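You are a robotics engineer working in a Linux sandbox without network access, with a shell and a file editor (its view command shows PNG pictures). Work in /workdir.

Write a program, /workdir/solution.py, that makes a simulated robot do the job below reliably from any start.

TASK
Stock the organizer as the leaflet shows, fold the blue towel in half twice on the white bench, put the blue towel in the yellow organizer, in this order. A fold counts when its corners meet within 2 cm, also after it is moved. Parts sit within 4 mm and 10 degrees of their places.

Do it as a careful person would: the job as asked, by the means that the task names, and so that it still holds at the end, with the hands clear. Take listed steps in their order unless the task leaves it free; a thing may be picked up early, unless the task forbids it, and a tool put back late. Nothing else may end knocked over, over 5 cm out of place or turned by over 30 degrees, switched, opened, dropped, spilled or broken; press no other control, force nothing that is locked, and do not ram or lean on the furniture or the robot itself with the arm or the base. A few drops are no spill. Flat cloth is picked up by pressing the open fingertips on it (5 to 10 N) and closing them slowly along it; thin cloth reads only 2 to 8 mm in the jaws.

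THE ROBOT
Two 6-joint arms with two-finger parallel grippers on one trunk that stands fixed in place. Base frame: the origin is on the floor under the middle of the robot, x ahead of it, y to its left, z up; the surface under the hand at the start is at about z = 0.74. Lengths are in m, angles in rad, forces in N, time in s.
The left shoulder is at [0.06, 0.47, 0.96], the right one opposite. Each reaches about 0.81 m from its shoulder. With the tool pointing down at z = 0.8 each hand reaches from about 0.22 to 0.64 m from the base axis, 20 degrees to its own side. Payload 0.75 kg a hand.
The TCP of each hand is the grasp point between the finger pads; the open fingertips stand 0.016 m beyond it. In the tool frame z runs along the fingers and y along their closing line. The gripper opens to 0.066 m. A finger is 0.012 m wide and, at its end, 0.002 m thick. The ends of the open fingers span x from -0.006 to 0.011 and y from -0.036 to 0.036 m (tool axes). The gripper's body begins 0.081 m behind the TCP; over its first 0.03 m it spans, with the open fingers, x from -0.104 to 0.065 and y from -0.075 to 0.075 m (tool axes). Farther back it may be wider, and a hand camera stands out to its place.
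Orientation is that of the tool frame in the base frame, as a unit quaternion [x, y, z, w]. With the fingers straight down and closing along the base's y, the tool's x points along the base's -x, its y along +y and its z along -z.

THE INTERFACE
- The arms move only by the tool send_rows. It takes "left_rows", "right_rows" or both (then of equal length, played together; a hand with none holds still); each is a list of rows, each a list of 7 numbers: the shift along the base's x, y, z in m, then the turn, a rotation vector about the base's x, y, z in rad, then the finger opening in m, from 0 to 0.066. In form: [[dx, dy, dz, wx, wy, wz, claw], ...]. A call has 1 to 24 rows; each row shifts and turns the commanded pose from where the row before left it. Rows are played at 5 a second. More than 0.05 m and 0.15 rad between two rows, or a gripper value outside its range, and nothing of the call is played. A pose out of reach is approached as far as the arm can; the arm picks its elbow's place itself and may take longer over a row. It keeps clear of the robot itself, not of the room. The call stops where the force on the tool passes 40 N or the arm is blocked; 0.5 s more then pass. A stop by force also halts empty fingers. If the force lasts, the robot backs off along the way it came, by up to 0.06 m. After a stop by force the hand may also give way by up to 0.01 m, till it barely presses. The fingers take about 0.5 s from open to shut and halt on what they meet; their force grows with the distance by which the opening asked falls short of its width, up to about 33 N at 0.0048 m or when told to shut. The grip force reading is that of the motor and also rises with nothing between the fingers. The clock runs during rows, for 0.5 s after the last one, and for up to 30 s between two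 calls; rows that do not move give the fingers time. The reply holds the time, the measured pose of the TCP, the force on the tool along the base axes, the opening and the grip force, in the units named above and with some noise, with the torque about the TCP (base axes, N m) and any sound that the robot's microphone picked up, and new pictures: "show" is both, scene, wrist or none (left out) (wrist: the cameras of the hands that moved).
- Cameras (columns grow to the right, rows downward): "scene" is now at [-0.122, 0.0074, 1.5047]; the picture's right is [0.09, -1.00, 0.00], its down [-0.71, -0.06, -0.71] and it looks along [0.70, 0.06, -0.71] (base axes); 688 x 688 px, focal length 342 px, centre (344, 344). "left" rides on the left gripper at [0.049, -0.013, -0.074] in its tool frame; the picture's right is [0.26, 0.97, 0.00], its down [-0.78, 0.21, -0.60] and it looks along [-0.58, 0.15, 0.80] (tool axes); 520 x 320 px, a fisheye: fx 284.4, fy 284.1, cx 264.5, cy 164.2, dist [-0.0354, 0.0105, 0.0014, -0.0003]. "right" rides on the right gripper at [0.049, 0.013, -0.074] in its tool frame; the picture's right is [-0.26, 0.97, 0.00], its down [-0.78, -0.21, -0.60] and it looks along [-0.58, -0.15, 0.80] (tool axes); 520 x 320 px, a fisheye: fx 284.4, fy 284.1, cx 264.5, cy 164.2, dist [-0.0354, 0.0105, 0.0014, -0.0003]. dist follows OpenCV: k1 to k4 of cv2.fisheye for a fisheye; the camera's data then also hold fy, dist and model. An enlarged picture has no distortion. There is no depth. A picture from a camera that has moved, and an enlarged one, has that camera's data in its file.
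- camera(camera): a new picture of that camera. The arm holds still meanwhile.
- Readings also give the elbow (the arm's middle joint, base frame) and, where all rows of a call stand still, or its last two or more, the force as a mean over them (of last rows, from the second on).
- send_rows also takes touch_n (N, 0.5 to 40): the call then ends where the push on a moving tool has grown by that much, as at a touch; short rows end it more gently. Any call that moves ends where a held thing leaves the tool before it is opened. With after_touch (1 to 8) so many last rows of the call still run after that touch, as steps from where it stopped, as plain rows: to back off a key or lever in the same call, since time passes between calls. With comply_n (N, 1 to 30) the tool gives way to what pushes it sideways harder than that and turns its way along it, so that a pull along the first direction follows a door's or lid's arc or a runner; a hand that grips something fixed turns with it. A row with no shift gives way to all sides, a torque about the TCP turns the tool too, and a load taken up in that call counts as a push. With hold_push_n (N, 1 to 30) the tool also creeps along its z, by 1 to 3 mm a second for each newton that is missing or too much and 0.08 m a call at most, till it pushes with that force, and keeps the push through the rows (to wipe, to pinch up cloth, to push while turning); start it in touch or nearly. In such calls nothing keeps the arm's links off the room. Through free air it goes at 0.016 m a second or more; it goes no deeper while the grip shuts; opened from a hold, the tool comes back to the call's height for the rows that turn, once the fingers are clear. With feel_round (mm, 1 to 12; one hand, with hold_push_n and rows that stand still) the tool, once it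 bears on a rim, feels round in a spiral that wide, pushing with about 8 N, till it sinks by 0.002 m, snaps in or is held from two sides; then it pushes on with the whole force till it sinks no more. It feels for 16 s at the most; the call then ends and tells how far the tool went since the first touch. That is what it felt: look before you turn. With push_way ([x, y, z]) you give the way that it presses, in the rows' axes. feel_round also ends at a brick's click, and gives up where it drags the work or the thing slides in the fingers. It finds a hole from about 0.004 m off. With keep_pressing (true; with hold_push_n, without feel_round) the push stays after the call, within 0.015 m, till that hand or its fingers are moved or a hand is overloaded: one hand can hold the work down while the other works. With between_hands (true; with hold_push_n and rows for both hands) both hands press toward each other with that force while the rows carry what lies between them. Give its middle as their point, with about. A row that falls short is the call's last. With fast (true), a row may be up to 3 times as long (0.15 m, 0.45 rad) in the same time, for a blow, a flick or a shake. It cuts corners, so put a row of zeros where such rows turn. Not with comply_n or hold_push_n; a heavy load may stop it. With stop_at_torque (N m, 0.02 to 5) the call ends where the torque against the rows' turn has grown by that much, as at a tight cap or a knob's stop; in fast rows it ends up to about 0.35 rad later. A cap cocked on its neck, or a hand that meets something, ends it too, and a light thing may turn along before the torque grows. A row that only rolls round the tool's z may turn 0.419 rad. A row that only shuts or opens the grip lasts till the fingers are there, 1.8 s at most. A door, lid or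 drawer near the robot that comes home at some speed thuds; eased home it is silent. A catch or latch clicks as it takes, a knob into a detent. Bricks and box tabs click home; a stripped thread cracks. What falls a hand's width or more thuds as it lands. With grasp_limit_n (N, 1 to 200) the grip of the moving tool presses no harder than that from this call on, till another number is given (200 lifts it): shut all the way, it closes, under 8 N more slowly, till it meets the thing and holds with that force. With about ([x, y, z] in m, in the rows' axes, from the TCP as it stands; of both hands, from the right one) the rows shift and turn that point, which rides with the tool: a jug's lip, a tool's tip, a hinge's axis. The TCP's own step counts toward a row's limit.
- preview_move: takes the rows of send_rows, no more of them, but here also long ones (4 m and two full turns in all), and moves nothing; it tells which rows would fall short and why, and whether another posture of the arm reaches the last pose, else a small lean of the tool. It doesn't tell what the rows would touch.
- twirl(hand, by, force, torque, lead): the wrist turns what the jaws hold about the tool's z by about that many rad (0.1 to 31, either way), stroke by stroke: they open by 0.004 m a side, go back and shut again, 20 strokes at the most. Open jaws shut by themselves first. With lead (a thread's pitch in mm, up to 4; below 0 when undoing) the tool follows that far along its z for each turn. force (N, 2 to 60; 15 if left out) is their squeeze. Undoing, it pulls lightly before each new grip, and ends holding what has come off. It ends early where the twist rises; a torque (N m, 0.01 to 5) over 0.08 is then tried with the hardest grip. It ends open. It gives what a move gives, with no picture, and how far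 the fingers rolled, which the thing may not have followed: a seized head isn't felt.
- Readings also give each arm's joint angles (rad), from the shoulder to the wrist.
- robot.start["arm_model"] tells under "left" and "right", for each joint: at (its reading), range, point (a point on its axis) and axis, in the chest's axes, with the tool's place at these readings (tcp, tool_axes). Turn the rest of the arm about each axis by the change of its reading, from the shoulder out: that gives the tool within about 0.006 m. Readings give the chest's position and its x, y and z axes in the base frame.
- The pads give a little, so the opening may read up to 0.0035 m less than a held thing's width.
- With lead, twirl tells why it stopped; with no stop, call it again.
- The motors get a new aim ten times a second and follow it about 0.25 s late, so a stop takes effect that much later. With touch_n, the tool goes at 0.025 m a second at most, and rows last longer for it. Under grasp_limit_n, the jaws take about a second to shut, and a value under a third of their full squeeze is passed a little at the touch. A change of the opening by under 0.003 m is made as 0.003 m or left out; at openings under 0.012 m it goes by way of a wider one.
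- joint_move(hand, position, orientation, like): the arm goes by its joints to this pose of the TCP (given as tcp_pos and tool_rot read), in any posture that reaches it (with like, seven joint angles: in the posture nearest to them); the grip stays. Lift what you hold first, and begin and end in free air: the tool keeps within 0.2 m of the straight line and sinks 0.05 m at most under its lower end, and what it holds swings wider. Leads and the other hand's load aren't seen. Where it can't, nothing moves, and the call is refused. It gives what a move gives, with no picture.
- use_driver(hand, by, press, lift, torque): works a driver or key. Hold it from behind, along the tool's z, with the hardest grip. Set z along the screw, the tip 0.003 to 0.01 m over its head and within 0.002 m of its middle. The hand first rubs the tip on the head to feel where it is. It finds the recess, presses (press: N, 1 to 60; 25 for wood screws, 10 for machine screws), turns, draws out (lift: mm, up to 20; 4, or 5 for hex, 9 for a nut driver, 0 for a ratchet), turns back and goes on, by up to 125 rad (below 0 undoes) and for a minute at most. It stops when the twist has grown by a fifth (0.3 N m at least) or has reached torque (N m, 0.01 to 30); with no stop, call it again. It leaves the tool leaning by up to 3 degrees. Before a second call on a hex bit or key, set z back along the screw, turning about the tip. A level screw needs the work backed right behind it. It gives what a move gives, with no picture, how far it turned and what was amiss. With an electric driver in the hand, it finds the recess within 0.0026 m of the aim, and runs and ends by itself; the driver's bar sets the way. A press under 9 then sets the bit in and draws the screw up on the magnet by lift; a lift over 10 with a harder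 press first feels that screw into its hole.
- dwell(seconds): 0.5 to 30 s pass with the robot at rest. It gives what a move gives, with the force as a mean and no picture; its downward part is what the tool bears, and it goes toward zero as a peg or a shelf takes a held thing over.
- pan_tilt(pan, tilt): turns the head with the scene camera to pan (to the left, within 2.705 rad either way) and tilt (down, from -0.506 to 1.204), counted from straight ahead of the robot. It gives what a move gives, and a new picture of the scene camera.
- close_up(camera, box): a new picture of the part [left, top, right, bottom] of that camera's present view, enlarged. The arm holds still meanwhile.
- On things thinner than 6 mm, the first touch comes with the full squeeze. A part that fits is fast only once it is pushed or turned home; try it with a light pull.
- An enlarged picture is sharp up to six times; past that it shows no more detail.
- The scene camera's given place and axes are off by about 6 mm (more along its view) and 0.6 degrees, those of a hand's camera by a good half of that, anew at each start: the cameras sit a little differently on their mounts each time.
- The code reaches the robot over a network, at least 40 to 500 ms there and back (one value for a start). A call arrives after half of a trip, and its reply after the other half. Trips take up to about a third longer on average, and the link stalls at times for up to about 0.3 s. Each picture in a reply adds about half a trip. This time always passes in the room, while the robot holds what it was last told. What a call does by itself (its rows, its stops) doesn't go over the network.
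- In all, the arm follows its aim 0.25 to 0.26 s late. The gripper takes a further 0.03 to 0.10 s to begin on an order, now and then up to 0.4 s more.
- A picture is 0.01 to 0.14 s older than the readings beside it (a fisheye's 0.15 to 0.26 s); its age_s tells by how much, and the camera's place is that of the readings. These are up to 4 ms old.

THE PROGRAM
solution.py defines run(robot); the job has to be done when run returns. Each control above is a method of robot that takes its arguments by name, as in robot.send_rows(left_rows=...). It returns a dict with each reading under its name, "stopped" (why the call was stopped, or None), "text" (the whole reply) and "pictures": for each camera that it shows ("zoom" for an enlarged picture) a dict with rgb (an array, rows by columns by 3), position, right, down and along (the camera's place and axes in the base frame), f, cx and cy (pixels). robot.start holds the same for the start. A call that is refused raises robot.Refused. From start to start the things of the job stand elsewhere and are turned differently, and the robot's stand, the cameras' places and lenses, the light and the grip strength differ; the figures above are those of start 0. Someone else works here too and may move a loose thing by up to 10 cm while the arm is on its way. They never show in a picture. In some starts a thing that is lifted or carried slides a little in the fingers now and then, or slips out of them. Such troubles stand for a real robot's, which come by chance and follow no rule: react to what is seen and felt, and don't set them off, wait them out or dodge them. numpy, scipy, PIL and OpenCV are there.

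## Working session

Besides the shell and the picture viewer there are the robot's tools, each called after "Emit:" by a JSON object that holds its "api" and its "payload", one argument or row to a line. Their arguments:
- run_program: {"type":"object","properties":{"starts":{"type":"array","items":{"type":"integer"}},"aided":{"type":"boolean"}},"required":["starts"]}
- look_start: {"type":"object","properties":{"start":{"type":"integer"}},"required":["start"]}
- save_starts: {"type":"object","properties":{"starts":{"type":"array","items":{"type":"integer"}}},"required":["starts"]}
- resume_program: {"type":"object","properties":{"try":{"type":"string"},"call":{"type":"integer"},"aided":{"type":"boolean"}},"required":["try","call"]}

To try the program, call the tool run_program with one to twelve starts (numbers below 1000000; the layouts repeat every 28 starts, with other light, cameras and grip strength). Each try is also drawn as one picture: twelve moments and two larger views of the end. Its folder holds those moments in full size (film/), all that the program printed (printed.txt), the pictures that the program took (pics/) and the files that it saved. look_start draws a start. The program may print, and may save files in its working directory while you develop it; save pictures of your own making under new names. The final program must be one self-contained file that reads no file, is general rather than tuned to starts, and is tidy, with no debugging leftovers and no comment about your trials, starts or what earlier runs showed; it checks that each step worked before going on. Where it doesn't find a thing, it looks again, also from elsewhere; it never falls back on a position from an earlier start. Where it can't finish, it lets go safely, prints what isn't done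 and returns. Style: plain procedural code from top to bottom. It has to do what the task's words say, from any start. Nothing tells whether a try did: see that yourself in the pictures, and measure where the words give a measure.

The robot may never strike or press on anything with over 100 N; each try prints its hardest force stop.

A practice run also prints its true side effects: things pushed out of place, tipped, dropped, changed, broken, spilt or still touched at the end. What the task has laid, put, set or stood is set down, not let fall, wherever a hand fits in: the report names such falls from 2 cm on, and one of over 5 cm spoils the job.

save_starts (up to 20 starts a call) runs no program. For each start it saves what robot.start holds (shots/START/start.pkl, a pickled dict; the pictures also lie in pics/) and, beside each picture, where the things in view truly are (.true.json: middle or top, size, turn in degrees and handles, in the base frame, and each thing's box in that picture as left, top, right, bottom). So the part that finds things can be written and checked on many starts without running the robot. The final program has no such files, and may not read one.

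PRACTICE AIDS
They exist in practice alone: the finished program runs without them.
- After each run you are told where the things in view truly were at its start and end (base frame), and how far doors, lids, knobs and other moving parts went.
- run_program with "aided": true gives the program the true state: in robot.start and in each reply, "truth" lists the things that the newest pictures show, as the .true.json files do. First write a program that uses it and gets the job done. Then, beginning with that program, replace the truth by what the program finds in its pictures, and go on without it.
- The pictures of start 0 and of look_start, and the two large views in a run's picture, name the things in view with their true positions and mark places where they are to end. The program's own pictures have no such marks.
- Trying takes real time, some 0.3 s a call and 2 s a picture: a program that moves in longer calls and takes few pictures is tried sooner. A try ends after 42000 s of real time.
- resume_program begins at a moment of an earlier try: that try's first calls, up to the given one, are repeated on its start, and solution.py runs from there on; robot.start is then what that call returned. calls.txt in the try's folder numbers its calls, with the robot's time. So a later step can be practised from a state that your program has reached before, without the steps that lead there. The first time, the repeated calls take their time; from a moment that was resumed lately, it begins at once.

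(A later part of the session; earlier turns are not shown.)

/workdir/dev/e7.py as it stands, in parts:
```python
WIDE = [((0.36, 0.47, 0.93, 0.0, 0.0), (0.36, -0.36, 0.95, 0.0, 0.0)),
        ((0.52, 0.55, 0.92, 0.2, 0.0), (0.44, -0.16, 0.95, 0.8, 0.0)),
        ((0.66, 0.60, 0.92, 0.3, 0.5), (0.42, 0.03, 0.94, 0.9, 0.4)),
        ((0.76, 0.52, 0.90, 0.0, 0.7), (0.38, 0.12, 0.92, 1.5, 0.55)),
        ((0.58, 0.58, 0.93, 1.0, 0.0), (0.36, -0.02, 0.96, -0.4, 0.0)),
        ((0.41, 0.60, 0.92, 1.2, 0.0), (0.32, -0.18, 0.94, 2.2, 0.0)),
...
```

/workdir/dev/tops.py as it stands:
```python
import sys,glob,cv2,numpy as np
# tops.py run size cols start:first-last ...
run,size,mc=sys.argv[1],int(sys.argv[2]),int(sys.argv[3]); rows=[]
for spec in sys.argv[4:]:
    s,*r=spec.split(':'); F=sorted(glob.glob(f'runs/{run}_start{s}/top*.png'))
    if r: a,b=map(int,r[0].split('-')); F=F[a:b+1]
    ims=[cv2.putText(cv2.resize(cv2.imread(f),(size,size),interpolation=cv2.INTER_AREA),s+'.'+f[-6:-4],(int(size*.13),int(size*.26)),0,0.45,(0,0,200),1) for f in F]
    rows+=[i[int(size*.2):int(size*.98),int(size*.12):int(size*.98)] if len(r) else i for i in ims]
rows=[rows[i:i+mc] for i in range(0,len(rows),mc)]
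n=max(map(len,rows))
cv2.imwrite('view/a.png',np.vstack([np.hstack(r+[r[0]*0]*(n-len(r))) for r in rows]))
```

View /workdir/view/a.png

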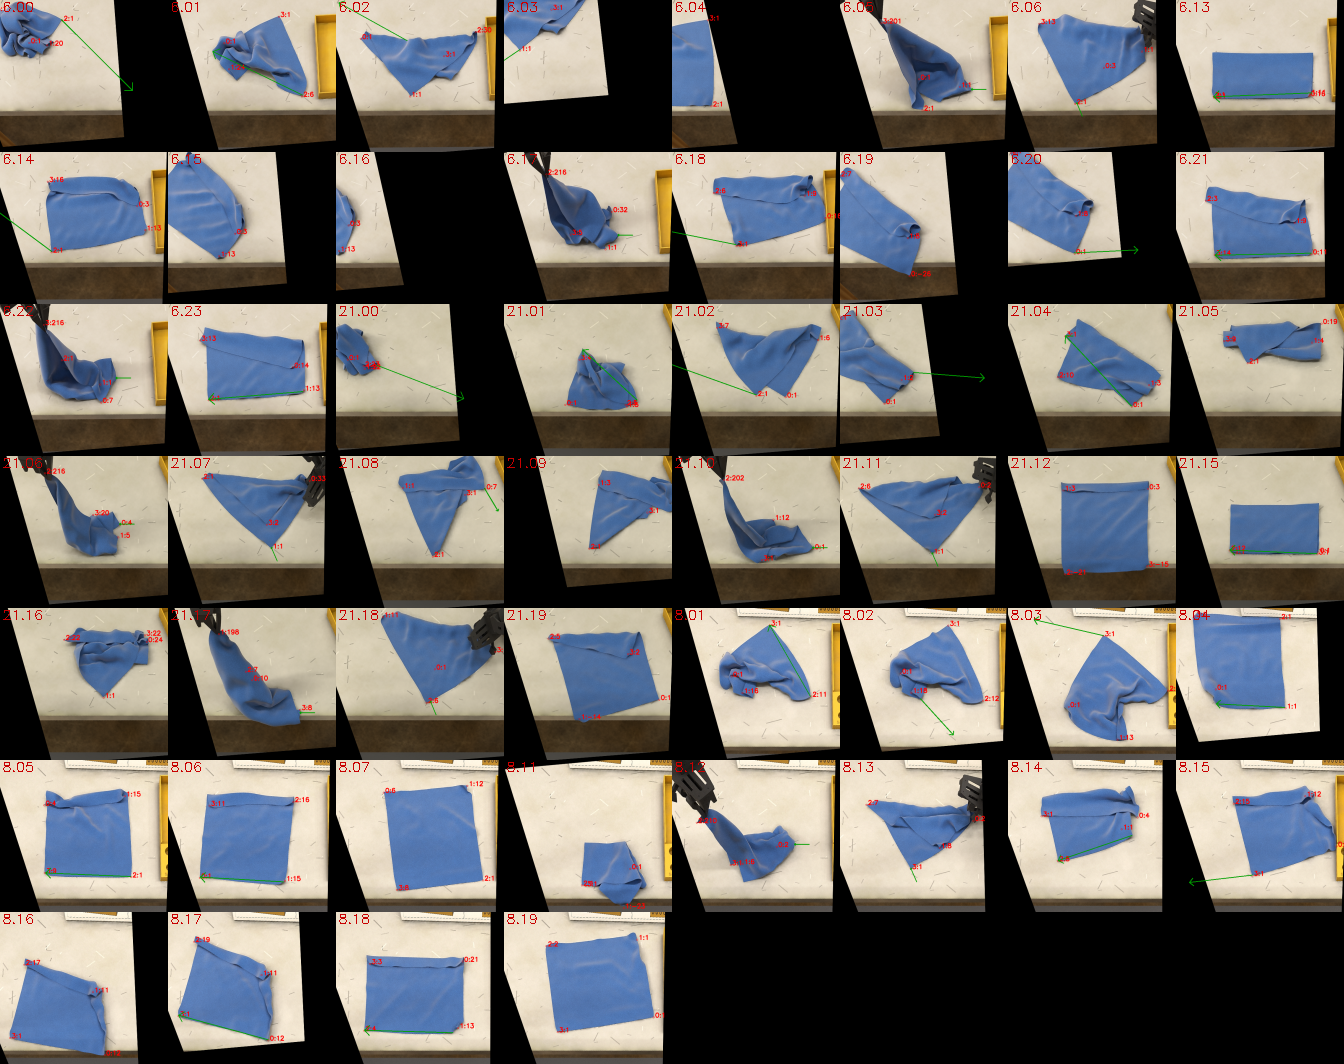

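```bash
cd /workdir; sed -n '/TOP 7 fold/,/TOP 9 pull/p' runs/119_start6/log.txt | cut -c1-170; sed -n '/TOP 13 pair/,/TOP 14/p' runs/119_start6/log.txt | cut -c1-170; sed -n '/TOP 21 hang/,$p' runs/119_start0/log.txt | cut -c1-150 | head -30
```

```text
311 TOP 7 fold 0.82 [409, -47, 746, 562, 28, 742, 592, 328, 761, 337, 275, 731]
318     over [0, 0, 5]
318     aimed [0, 0, 5]
318     over [-1, 0, 5]
318     aimed [-1, 0, 5]
319     down ([1, -1, 1], [-7, 0, 1]) ([1, 1, 5], [10, -14, 1])
319     bear ([1, -1, 1], [-2], 11) ([1, 1, 5], [-13], 11)
320     bear ([-1, 0, 1], [4], 12) ([1, 1, 5], [-31], 9)
322     bear ([-1, 0, 0], [6], 17) ([1, 2, 6], [-2], 18)
324     bear ([-2, 1, 0], [-1], 14) ([1, 1, 7], [0], 14)
329   SLOW 5.9 time: 329.4 | left_tcp_pos: [0.4775, 0.2888, 0.7592] | left_tool_rot: [0.585, 0.81, -0.044, 0.01] | left_wrist_force: [-4.3, 1.5, 16.7] | left_mean force: 
329     shut 5.9 ([-3, 1, 0], 0.0042, 16) ([5, -3, 7], 0.0, 13)
337   SLOW 6.2 time: 337.1 | left_tcp_pos: [0.4726, 0.2889, 0.7598] | left_tool_rot: [0.585, 0.809, -0.048, 0.002] | left_wrist_force: [4.9, -2.1, 0.0] | left_mean force:
343 LOOK area 0.85
343    half [0, 3] [322] ([7, 6], [4]) [290]
343 TOP 8 fold 0.83 [407, -43, 745, 562, 30, 742, 590, 334, 758, 336, 272, 727]
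350     over [1, 1, 5]
351     aimed [0, -1, 5]
351     over [-2, 0, 5]
353     aimed [0, 1, 6]
354     down ([1, -2, 1], [-2, -5, -4]) ([2, 2, 5], [10, -20, -1])
354     bear ([1, -2, 1], [5], 8) ([2, 2, 5], [-19], 10)
356     bear ([2, -2, 0], [9], 14) ([1, 2, 4], [-27], 9)
357     bear ([2, -2, 0], [6], 12) ([0, 2, 5], [-23], 16)
358     bear ([2, -2, 0], [4], 17) ([0, 2, 5], [-16], 13)
359     bear ([2, -2, 0], [3], 17) ([-1, 2, 6], [-11], 14)
366   SLOW 5.8 time: 366.1 | left_tcp_pos: [0.477, 0.2894, 0.7594] | left_tool_rot: [0.583, 0.811, -0.044, 0.012] | left_wrist_force: [-1.0, 0.6, 16.1] | left_mean force:
366     shut 5.8 ([1, -2, 0], 0.0046, 16) ([1, 0, 6], 0.0, 12)
374   SLOW 6.3 time: 374.2 | left_tcp_pos: [0.4738, 0.2903, 0.7599] | left_tool_rot: [0.582, 0.812, -0.046, 0.007] | left_wrist_force: [4.2, -1.5, -0.6] | left_mean force
380 LOOK area 0.85
380    half [0, 3] [323] ([8, 5], [5]) [286]
380 TOP 9 pull 0.00 0.83 [406, -42, 745, 559, 29, 742, 588, 333, 759, 336, 277, 729]
463 TOP 13 pair 0.21 0.53 [385, 1, 756, 393, -1, 751, 392, 325, 741, 388, 323, 741]
463    pinch right effort 0.26 c1[-10,7,9]
472     down ([1, 0, 1], [14, -10, -2])
480     rubbed ([421, 19, 743], 0.0067)
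481     closed ('right', 0.0021, 'c1[-26,-17,8]')
481    pinch left effort 0.00 c3[-2,-1,-1]
489     down ([5, -3, 3], [-2, -15, -1])
496     rubbed ([415, 291, 745], 0.0042)
498     closed ('left', 0.0019, 'c3[-6,21,-5]')
503      part [274] [12]
504      part [281] [7]
506      part [278] [-4]
506    taut [278] [0.0019, 0.0021] c3[-3,16,-8] c0[-26,-25,-3]
510     OUT OF REACH right [0.6002 0.004  0.75   1.0433 0.     0.    ]
525 LOOK area 0.71
525 TOP 14 drag 0.00 0.68 [534, -13, 743, 446, -39, 753, 380, 278, 741, 605, 286, 756]
704 TOP 21 hang 0.00 0.18 [417, -175, 772, 419, -246, 771, 429, -238, 772, 418, -220, 770]
705   STOP row 2 (left hand): the force on the tool passed its limit at 40 N (the  [-4.7, 11.0, -1.9] [-0.4, -0.9, -0.6]
709     down ([19, 76, 91], [287, 22, -556])
712     rubbed ([303, -120, 835], 0.0)
714     closed ('left', 0.0, 'c0[113,-54,-4]')
721   STOP row 3 (left hand): the force on the tool passed its limit at 40 N (the  [-2.1, 5.2, 0.1] [-7.4, -13.4, -7.0]
722   STOP row 4 (left hand): the force on the tool passed its limit at 40 N (the  [5.0, -9.8, 1.5] [-7.7, -13.4, -7.3]
722 LOOK area 0.18
722 TOP 22 hang 0.00 0.18 [417, -175, 771, 419, -247, 772, 429, -239, 772, 419, -221, 771]
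724   STOP row 5 (left hand): the force on the tool passed its limit at 40 N (the  [-4.9, 7.7, -2.6] [-6.4, -8.7, -6.7]
726   STOP row 5 (left hand): the force on the tool passed its limit at 40 N (the  [-5.6, 7.6, -2.9] [-6.7, -9.3, -5.7]
726 LOOK area 0.19
726 TOP 23 hang 0.00 0.18 [417, -175, 771, 419, -247, 772, 429, -239, 772, 419, -221, 771]
733     down ([-3, -3, 0], [-12, -5, -3])
737     rubbed ([289, -198, 743], 0.005)
738     closed ('left', 0.005, 'c3[88,22,42]')
749 TOP 24 end 0.11 [327, 330, 782, 391, 309, 839, 384, 318, 837, 380, 312, 850]
760 TOP 25 end 0.11 [249, 246, 779, 312, 227, 835, 306, 236, 833, 301, 230, 848]
760    pinch right effort 1.06 c1[-24,66,93]
768     down ([-2, 1, -3], [2, 0, 4])
772     rubbed ([365, 168, 738], 0.0)
773     closed ('right', 0.0, 'c1[-36,72,102]')
778    pinch right effort 1.13 c1[1,67,102]
782     down ([0, 1, -1], [11, -4, 0])
784     rubbed ([371, 168, 739], 0.0655)
785     closed ('right', 0.0, 'c1[-46,67,98]')
792   STOP row 3 (right hand): the force on the tool passed its limit at 40 N (the [0.1, 1.2, 0.1] [-4.2, -14.1, 2.0]
793   STOP row 4 (right hand): the force on the tool passed its limit at 40 N (the [-0.9, 0.6, -0.2] [-4.9, -14.8, -0.2]
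803   STOP row 3 (right hand): the force on the tool passed its limit at 40 N (the [-2.3, 4.0, -3.9] [-2.2, -9.5, 0.2]
808 TOP 26 end 0.13 [260, 223, 799, 373, 182, 867, 324, 209, 841, 310, 194, 839]
```

```bash
cd /workdir; python3 dev/tops.py 119 195 8 0:14-25 1:7-10 1:15-22 4:1-8 4:12-16 23:8-12 23:16-26 24:13-20 && echo ok
```

```text
ok
```

View /workdir/view/a.png

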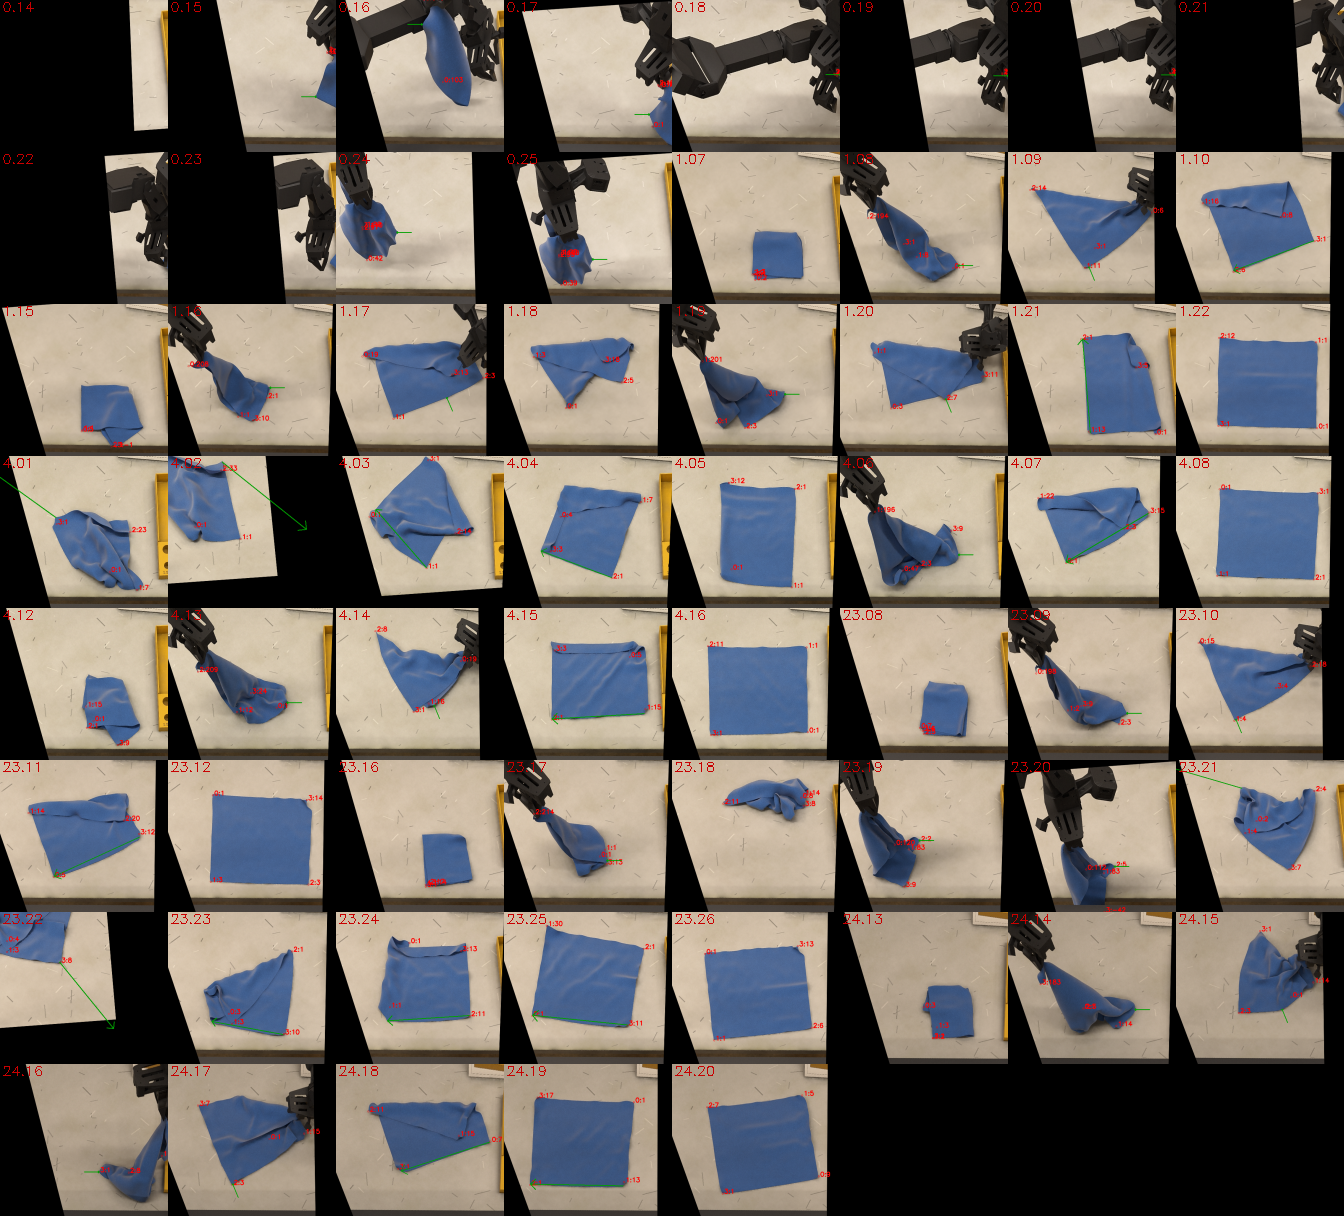

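```bash
cd /workdir
cp dev/p5_towel.py dev/old_p5_119.py; cp dev/p6_fold.py dev/old_p6_119.py; cat dev/p4_slide.py; sed -n '/^def reaches/,/^def calibrate/p' dev/p1_core.py | head -210
```

```text
# ---------------------------------------------------------------- making room on the bench

ASIDE = {'left': (np.array([0.3, 0.6, 0.93]), tool(0.3)), 'right': (np.array([0.27, -0.47, 0.97]), tool(0.3))}
EASY_REACH = 0.56            # a more stretched arm reads its own friction as a high force
SPIN = 0.028                 # pushed this far (m) beside its centre of mass, the organizer turns by 1 rad per m


def cross(a, b):
    return a[..., 0] * b[..., 1] - a[..., 1] * b[..., 0]


def low_tip(axes):
    """The lowest point of the fingertips, in the tool's axes."""
    return np.stack(np.broadcast_arrays(0.002 + 0.006 * np.clip(-axes[..., 2, 0] / 0.1, -1, 1), 0, TIP), -1)


def strain(hand, positions, axes):
    return np.maximum(norm(positions - HAND * axes[..., 2] - SHOULDER[hand]) - EASY_REACH, 0)


def stand_aside(robot):
    """Takes the empty hands out of the scene camera's view of the bench's middle."""
    for _ in range(2):
        paths = {}
        for hand in ARM:
            position, axes = tcp(hand)
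            if norm(position - ASIDE[hand][0]) > 0.04 and 'tip' not in ARM[hand]:
                clear = position + max(0.92 - position[2], 0) * (UP - 0.5 * axes[:, 2] * [1, 1, 0]), axes
                paths[hand] = line(hand, (position, axes), clear, 0.048) + line(hand, clear, ASIDE[hand], 0.048)
        if paths:
            follow(robot, paths)


def organizer_weight():
    """The organizer's centre of mass, in its own axes."""
    seated = in_state('seated')
    masses = np.array([0.5] + [140 * nipple['radius'] * nipple['length'] for nipple in seated])
    return masses @ ([(-0.035, 0)] + [nipple['place'] for nipple in seated]) / masses.sum()


def possible_pushes():
    """Pushes with the open fingertips on each side of the organizer. Yields their poses and the organizer's along them."""
    weight, gone = organizer_weight(), np.arange(0, 0.42, 0.003)
    for side in np.arange(4) * np.pi / 2:
        normal, across = heading(side), heading(side + np.pi / 2)
        half = HALF_ORGANIZER @ np.abs(across) - 0.042
        for place in np.r_[np.linspace(-half, half, 9), weight @ across + np.array([-0.012, 0, 0.012])]:
            yaws = ORGANIZER['pose'][2] + gone * (weight @ across - place) / SPIN
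            centres = on_organizer(weight, 0)[:2] + 0.003 * (np.cumsum(heading(yaws + side), 1).T - heading(yaws[0] + side))
            poses = np.column_stack([centres - rot_z(yaws)[:, :2, :2] @ weight, yaws])
            touches = on_organizer(place * across - HALF_ORGANIZER * normal, BENCH + 0.006, poses)
            steps = np.unique(np.searchsorted(np.cumsum(norm(np.diff(touches, axis=0))), np.arange(0, 0.4, 0.014))[:-1])
            for lean in (0.5, 0.8):
                axes = tool(yaws[steps] + side, lean)
                yield touches[steps] - np.einsum('nij,nj->ni', axes, low_tip(axes)), axes, poses[steps]


def best_push(cost):
    """The hand and the path of the push that lowers a cost of the organizer's pose the most, or None."""
    corners, heights = organizer_corners(), widened(height_map(), 0.004)
    room = min(leaflet_gap(corners).min() - 0.005, 0.015), min(bench_margin(corners).min() - 0.003, -0.03)
    best = (cost(ORGANIZER['pose'][None])[0] - 0.012, None)
    for positions, axes, poses in possible_pushes():
        corners, start = organizer_corners(poses), positions[0] - 0.022 * unit(axes[0, :, 2] * [1, 1, 0])
        doubt = 0.025 * np.abs(poses[:, 2] - poses[0, 2])
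        free = (leaflet_gap(corners).min(1) > room[0] + doubt) & (bench_margin(corners).min(1) > room[1] + doubt)
        crowded = max(sunk(heights, gripper_points(OPEN), start, axes[0]), 0)
        for hand in ARM:
            fine = np.cumprod(free & reaches(hand, positions, axes) & reaches(hand, start, axes[0])) > 0
            costs = cost(poses) + doubt + 0.3 * (strain(hand, positions, axes) + crowded) + 10 * ~fine
            if costs.min() < best[0] and leaflet_gap(start - 0.15 * axes[0, :, 2]) > 0.06:
                best = (costs.min(), (hand, [(start, axes[0])] + list(zip(positions, axes))[:np.argmin(costs) + 1], poses[np.argmin(costs)]))
    return best[1]


def find_organizer_again(robot, near):
    stand_aside(robot)
    for half in (0.3, 0.45):
        pose = find_organizer(scene_look(robot, near, half))
        if pose is not None:
            return place_organizer(pose)
    raise GiveUp('the organizer is not to be seen')


def slide_organizer(robot, cost, enough, tries):
    """Pushes the organizer till the cost of its pose is low enough. Returns the poses that it was pushed from."""
    left_behind = []
    for _ in range(tries):
        push = best_push(cost) if cost(ORGANIZER['pose'][None])[0] > enough else None
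        if push is None:
            break
        hand, path, expected = push
        if travel(robot, hand, path[0], height_map(), grip=OPEN):
            left_behind.append(ORGANIZER['pose'])
            follow(robot, {hand: path[1:]})
            log('  pushed', hand, mm(tcp(hand)[0] - path[0][0]), mm(tcp(hand)[0] - path[-1][0]), ARM[hand]['force'])
            position, axes = tcp(hand)
            move(robot, hand, position - 0.025 * axes[:, 2], axes)
        before = ORGANIZER['pose']  #dev
        find_organizer_again(robot, (ORGANIZER['pose'][:2] + expected[:2]) / 2)
        log('  slid', mm(ORGANIZER['pose'] - before), 'of', mm(expected - before), 'now', ORGANIZER['pose'], 'left', mm(organizer_corners()[:, 1].max()))
    return left_behind


def make_room(robot):
    """Slides the organizer to the right, so that both hands reach the free part of the bench. Returns the way back."""
    def cost(poses):
        in_the_way = np.maximum(organizer_corners(poses)[..., 1].max(1) + 0.09, 0)
        too_far = np.maximum(poses[:, 0] + TRAY[0] * np.cos(poses[:, 2]) - 0.57, 0)
        return in_the_way * (1 + np.abs(wrap(4 * poses[:, 2])) / 3) + 0.5 * too_far

    return slide_organizer(robot, cost, 0.05, 5)[::-1]


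def slide_back(robot, way_back):
    """Slides the organizer back through these poses. Tells whether it ends near the last."""
    for goal in way_back:
        def cost(poses):
            return norm(poses[:, :2] - goal[:2]) + 0.12 * np.abs(wrap(poses[:, 2] - goal[2]))

        slide_organizer(robot, cost, 0.03, 4 if goal is way_back[-1] else 1)
    return not way_back or cost(ORGANIZER['pose'][None])[0] < 0.05
def reaches(hand, position, axes, reach=REACH):
    span = norm(position - HAND * axes[..., 2] - SHOULDER[hand])
    q = np.abs(inverse(hand, position, axes))
    return (0.16 < span) & (span < reach) & (q[..., 3] < 1.6) & (0.25 < q[..., 4]) & (q[..., 4] < 2.08) & (q[..., 5] < 2.9)


def joint_error(q, error):
    """How far the joints truly are from their readings: an offset each, and a sag under the arm's weight."""
    upper, fore, hand = np.sin([q[1] + BEND, q[1] + q[2], q[1] + q[2] + q[4]])
    sag = error[12:14] * [(upper + 0.7 * fore + 0.15 * hand) / 1.5 - 0.8, fore + 0.2 * hand - 1]
    return error[:6] + [0, sag[0], sag[1], 0, 0, 0]


def true_pose(hand, read, error):
    q = inverse(hand, *read)
    return forward(hand, q + joint_error(q, error))


def read_joints(hand, pose):
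    """The joint readings at which the tool truly has this pose."""
    q, error = inverse(hand, *pose), ARM[hand]['error']
    return q - joint_error(q - joint_error(q, error), error)


def lead(q, slack):
    """How far the command has to run ahead of the joints, slack being the way (-1 to 1) they last went."""
    out = UPPER_ARM * np.sin(q[1] + BEND) + FOREARM * np.sin(q[1] + q[2]) + HAND * np.sin(q[1] + q[2] + q[4])
    band = np.array([0.002, np.interp(out, [0.3, 0.4, 0.55], [0.013, 0.016, 0.02]), 0.007, 0.002, 0.002, 0.001])
    return slack * band + [0, np.interp(out, [0.35, 0.55], [0, -0.016]), 0, 0, 0, 0]


def tcp(hand):
    return true_pose(hand, ARM[hand]['read'], ARM[hand]['error'])


# ---------------------------------------------------------------- cameras

def given_camera(picture):
    camera = dict(picture, pos=np.array(picture['position']))
    camera['axes'] = np.column_stack([picture['right'], picture['down'], picture['along']])
    return camera


def scene_camera(picture, error):
    camera = given_camera(picture)
    camera.update(pos=camera['pos'] + error[:3], axes=rot(error[3:]) @ camera['axes'])
    return camera


def hand_camera(picture, hand, read, error):
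    camera = given_camera(picture)
    position, axes = true_pose(hand, read, error)
    camera.update(pos=position + axes @ ((camera['pos'] - read[0]) @ read[1] + error[6:9]),
                  axes=axes @ rot(error[9:12]) @ read[1].T @ camera['axes'])
    return camera


def lens(camera, angle):
    return 1 + sum(k * angle ** (2 * i + 2) for i, k in enumerate(camera['dist']))


def project(camera, points):
    local = (points - camera['pos']) @ camera['axes']
    if 'dist' in camera:
        radius = np.maximum(norm(local[..., :2]), 1e-9)
        angle = np.arctan2(radius, local[..., 2])
        scale = angle * lens(camera, angle) / radius
    else:
        scale = 1 / np.maximum(local[..., 2], 1e-6)
    return local[..., :2] * scale[..., None] * [camera['f'], camera.get('fy', camera['f'])] + [camera['cx'], camera['cy']]


def rays(camera, pixels):
    flat = (np.asarray(pixels) - [camera['cx'], camera['cy']]) / [camera['f'], camera.get('fy', camera['f'])]
    depth = np.ones(flat.shape[:-1])
    if 'dist' in camera:
        angle = bent = np.maximum(norm(flat), 1e-9)
        for _ in range(6):
            angle = bent / lens(camera, angle)
        depth = bent / np.tan(angle)
    return unit(np.concatenate([flat, depth[..., None]], -1)) @ camera['axes'].T


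def on_level(origin, directions, z=BENCH):
    return origin + directions * ((z - origin[2]) / np.minimum(directions[..., 2], -0.05))[..., None]


def sample(camera, points, image=None, outside=0):
    """The picture's values where these points (a grid) appear in it."""
    pixels = project(camera, points).astype(np.float32)
    return cv2.remap(camera['rgb'] if image is None else image, pixels[..., 0], pixels[..., 1], cv2.INTER_LINEAR,
                     borderValue=outside)


def level_grid(middle, half, pitch, z=BENCH):
    steps = np.arange(-half, half, pitch)
    return np.stack(np.broadcast_arrays(middle[0] + steps[:, None], middle[1] + steps[None], z), -1)


def box_around(camera, points):
    pixels = project(camera, np.asarray(points))
    size = camera['rgb'].shape[1::-1]
    low, high = np.clip(pixels.min(0), 0, np.subtract(size, 12)), np.clip(pixels.max(0), 12, size)
    return [int(low[0]), int(low[1]), int(max(high[0], low[0] + 12)), int(max(high[1], low[1] + 12))]


def scene_zoom(robot, middle, half):
    """An enlarged picture of the scene camera round a point."""
    camera = scene_camera(SCENE['picture'], SCENE['error'])
    corners = [middle + half * (a * camera['axes'][:, 0] + b * camera['axes'][:, 1]) for a in (-1, 1) for b in (-1, 1)]
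    picture = note(robot.close_up(camera='scene', box=box_around(camera, corners)))['pictures']['zoom']
    return scene_camera(picture, SCENE['error'])


def hand_view(robot, hand):
    """A picture of the hand's camera, once the arm has come to rest."""
    picture = hold_still(robot, hand, [ARM[hand]['grip']], show='wrist')['pictures'][hand]
    return hand_camera(picture, hand, ARM[hand]['read'], ARM[hand]['error'])


def mounted(camera, pose):
    """A hand's camera in the tool's axes."""
    return dict(camera, pos=(camera['pos'] - pose[0]) @ pose[1], axes=pose[1].T @ camera['axes'])


def covered(camera, clouds, margin=0):
    """The pixels that the hulls of these clouds of points cover."""
    mask = np.zeros(camera['rgb'].shape[:2], np.uint8)
    for cloud in clouds:
        cv2.fillConvexPoly(mask, cv2.convexHull(np.clip(project(camera, cloud), -2000, 3000).round().astype(np.int32)), 1)
    return cv2.dilate(mask, np.ones((2 * margin + 1,) * 2))


# ---------------------------------------------------------------- moving

def note(reply):
    for hand, arm in ARM.items():
        if hand + '_tcp_pos' in reply:
            arm['read'] = np.array(reply[hand + '_tcp_pos']), Rotation.from_quat(reply[hand + '_tool_rot']).as_matrix()
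            arm['width'] = reply[hand + '_grip_width']
            arm['force'] = np.array(reply[hand + '_wrist_force'])
    return reply


def send(robot, commands, grips, **options):
    """Plays each hand's list of command poses, the first of which is where its command stands."""
    rows = {hand: [] for hand in commands}
    for k in range(1, len(next(iter(commands.values())))):
        steps = {hand: np.r_[poses[k][0] - poses[k - 1][0], turn_between(poses[k - 1][1], poses[k][1])]
                 for hand, poses in commands.items()}
        parts = int(max(max(norm(s[:3]) / 0.049, norm(s[3:]) / 0.147) for s in steps.values()) / (3 if 'fast' in options else 1)) + 1
        if 'fast' in options and parts > 1: log('      SPLIT row', parts, [mm(s) for s in steps.values()])  #dev
        for hand, step in steps.items():
            rows[hand] += [[*map(float, step / parts), float(grips[hand][k - 1])]] * parts
    count = len(next(iter(rows.values())))
    for first in range(0, count, 24):
        asked = {hand + '_rows': rows[hand][first:first + 24] for hand in rows}
        asked.update({name: value for name, value in options.items() if name != 'show' or first + 24 >= count})
        reply = note(robot.send_rows(**asked))
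        for hand in rows:
            ARM[hand]['grip'] = asked[hand + '_rows'][-1][6]
        if reply['stopped']:
            break
    return reply


def follow(robot, paths, grip=None, **options):
    """Moves each hand through its true poses, with the command leading the joints by their friction."""
    count = max(map(len, paths.values()))
    commands, grips = {}, {}
    for hand, path in paths.items():
        arm = ARM[hand]
        q = inverse(hand, *arm['read'])
        commands[hand] = [forward(hand, q + lead(q, arm['slack']))]
        for pose in path + path[-1:] * (count - len(path)):
            before, q = q, read_joints(hand, pose)
            arm['slack'] = np.clip(arm['slack'] + (q - before) / 0.0015, -1, 1)
            commands[hand].append(forward(hand, q + lead(q, arm['slack'])))
        grips[hand] = np.broadcast_to(arm['grip'] if grip is None else grip, count)
    return send(robot, commands, grips, **options)


def move(robot, hand, position, axes, step=0.035, **options):
    return follow(robot, {hand: line(hand, tcp(hand), (np.array(position, float), axes), step)}, **options)


def move_through(robot, hand, poses, step=0.035, **options):
    path = [tcp(hand)]
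    for pose in poses:
        path += line(hand, path[-1], pose, step)
    return follow(robot, {hand: path[1:]}, **options)


def settle(robot, hand, position, axes, within=0.0015, tries=3):
    """Corrects what is left of a move."""
    for _ in range(tries):
        if norm(tcp(hand)[0] - position) < within:
            break
        move(robot, hand, position, axes)


def hold_still(robot, hand, grips, **options):
    """Rows that move only the fingers."""
    still = [ARM[hand]['read']] * (len(grips) + 1)
    return send(robot, {hand: still}, {hand: grips}, **options)


def parked(hand):
    """A pose in which the arm hides nothing of the bench from the scene camera."""
    return np.array([0.22, 0.72 * SIDE[hand], 1.02]), tool(0.7 * SIDE[hand])
```

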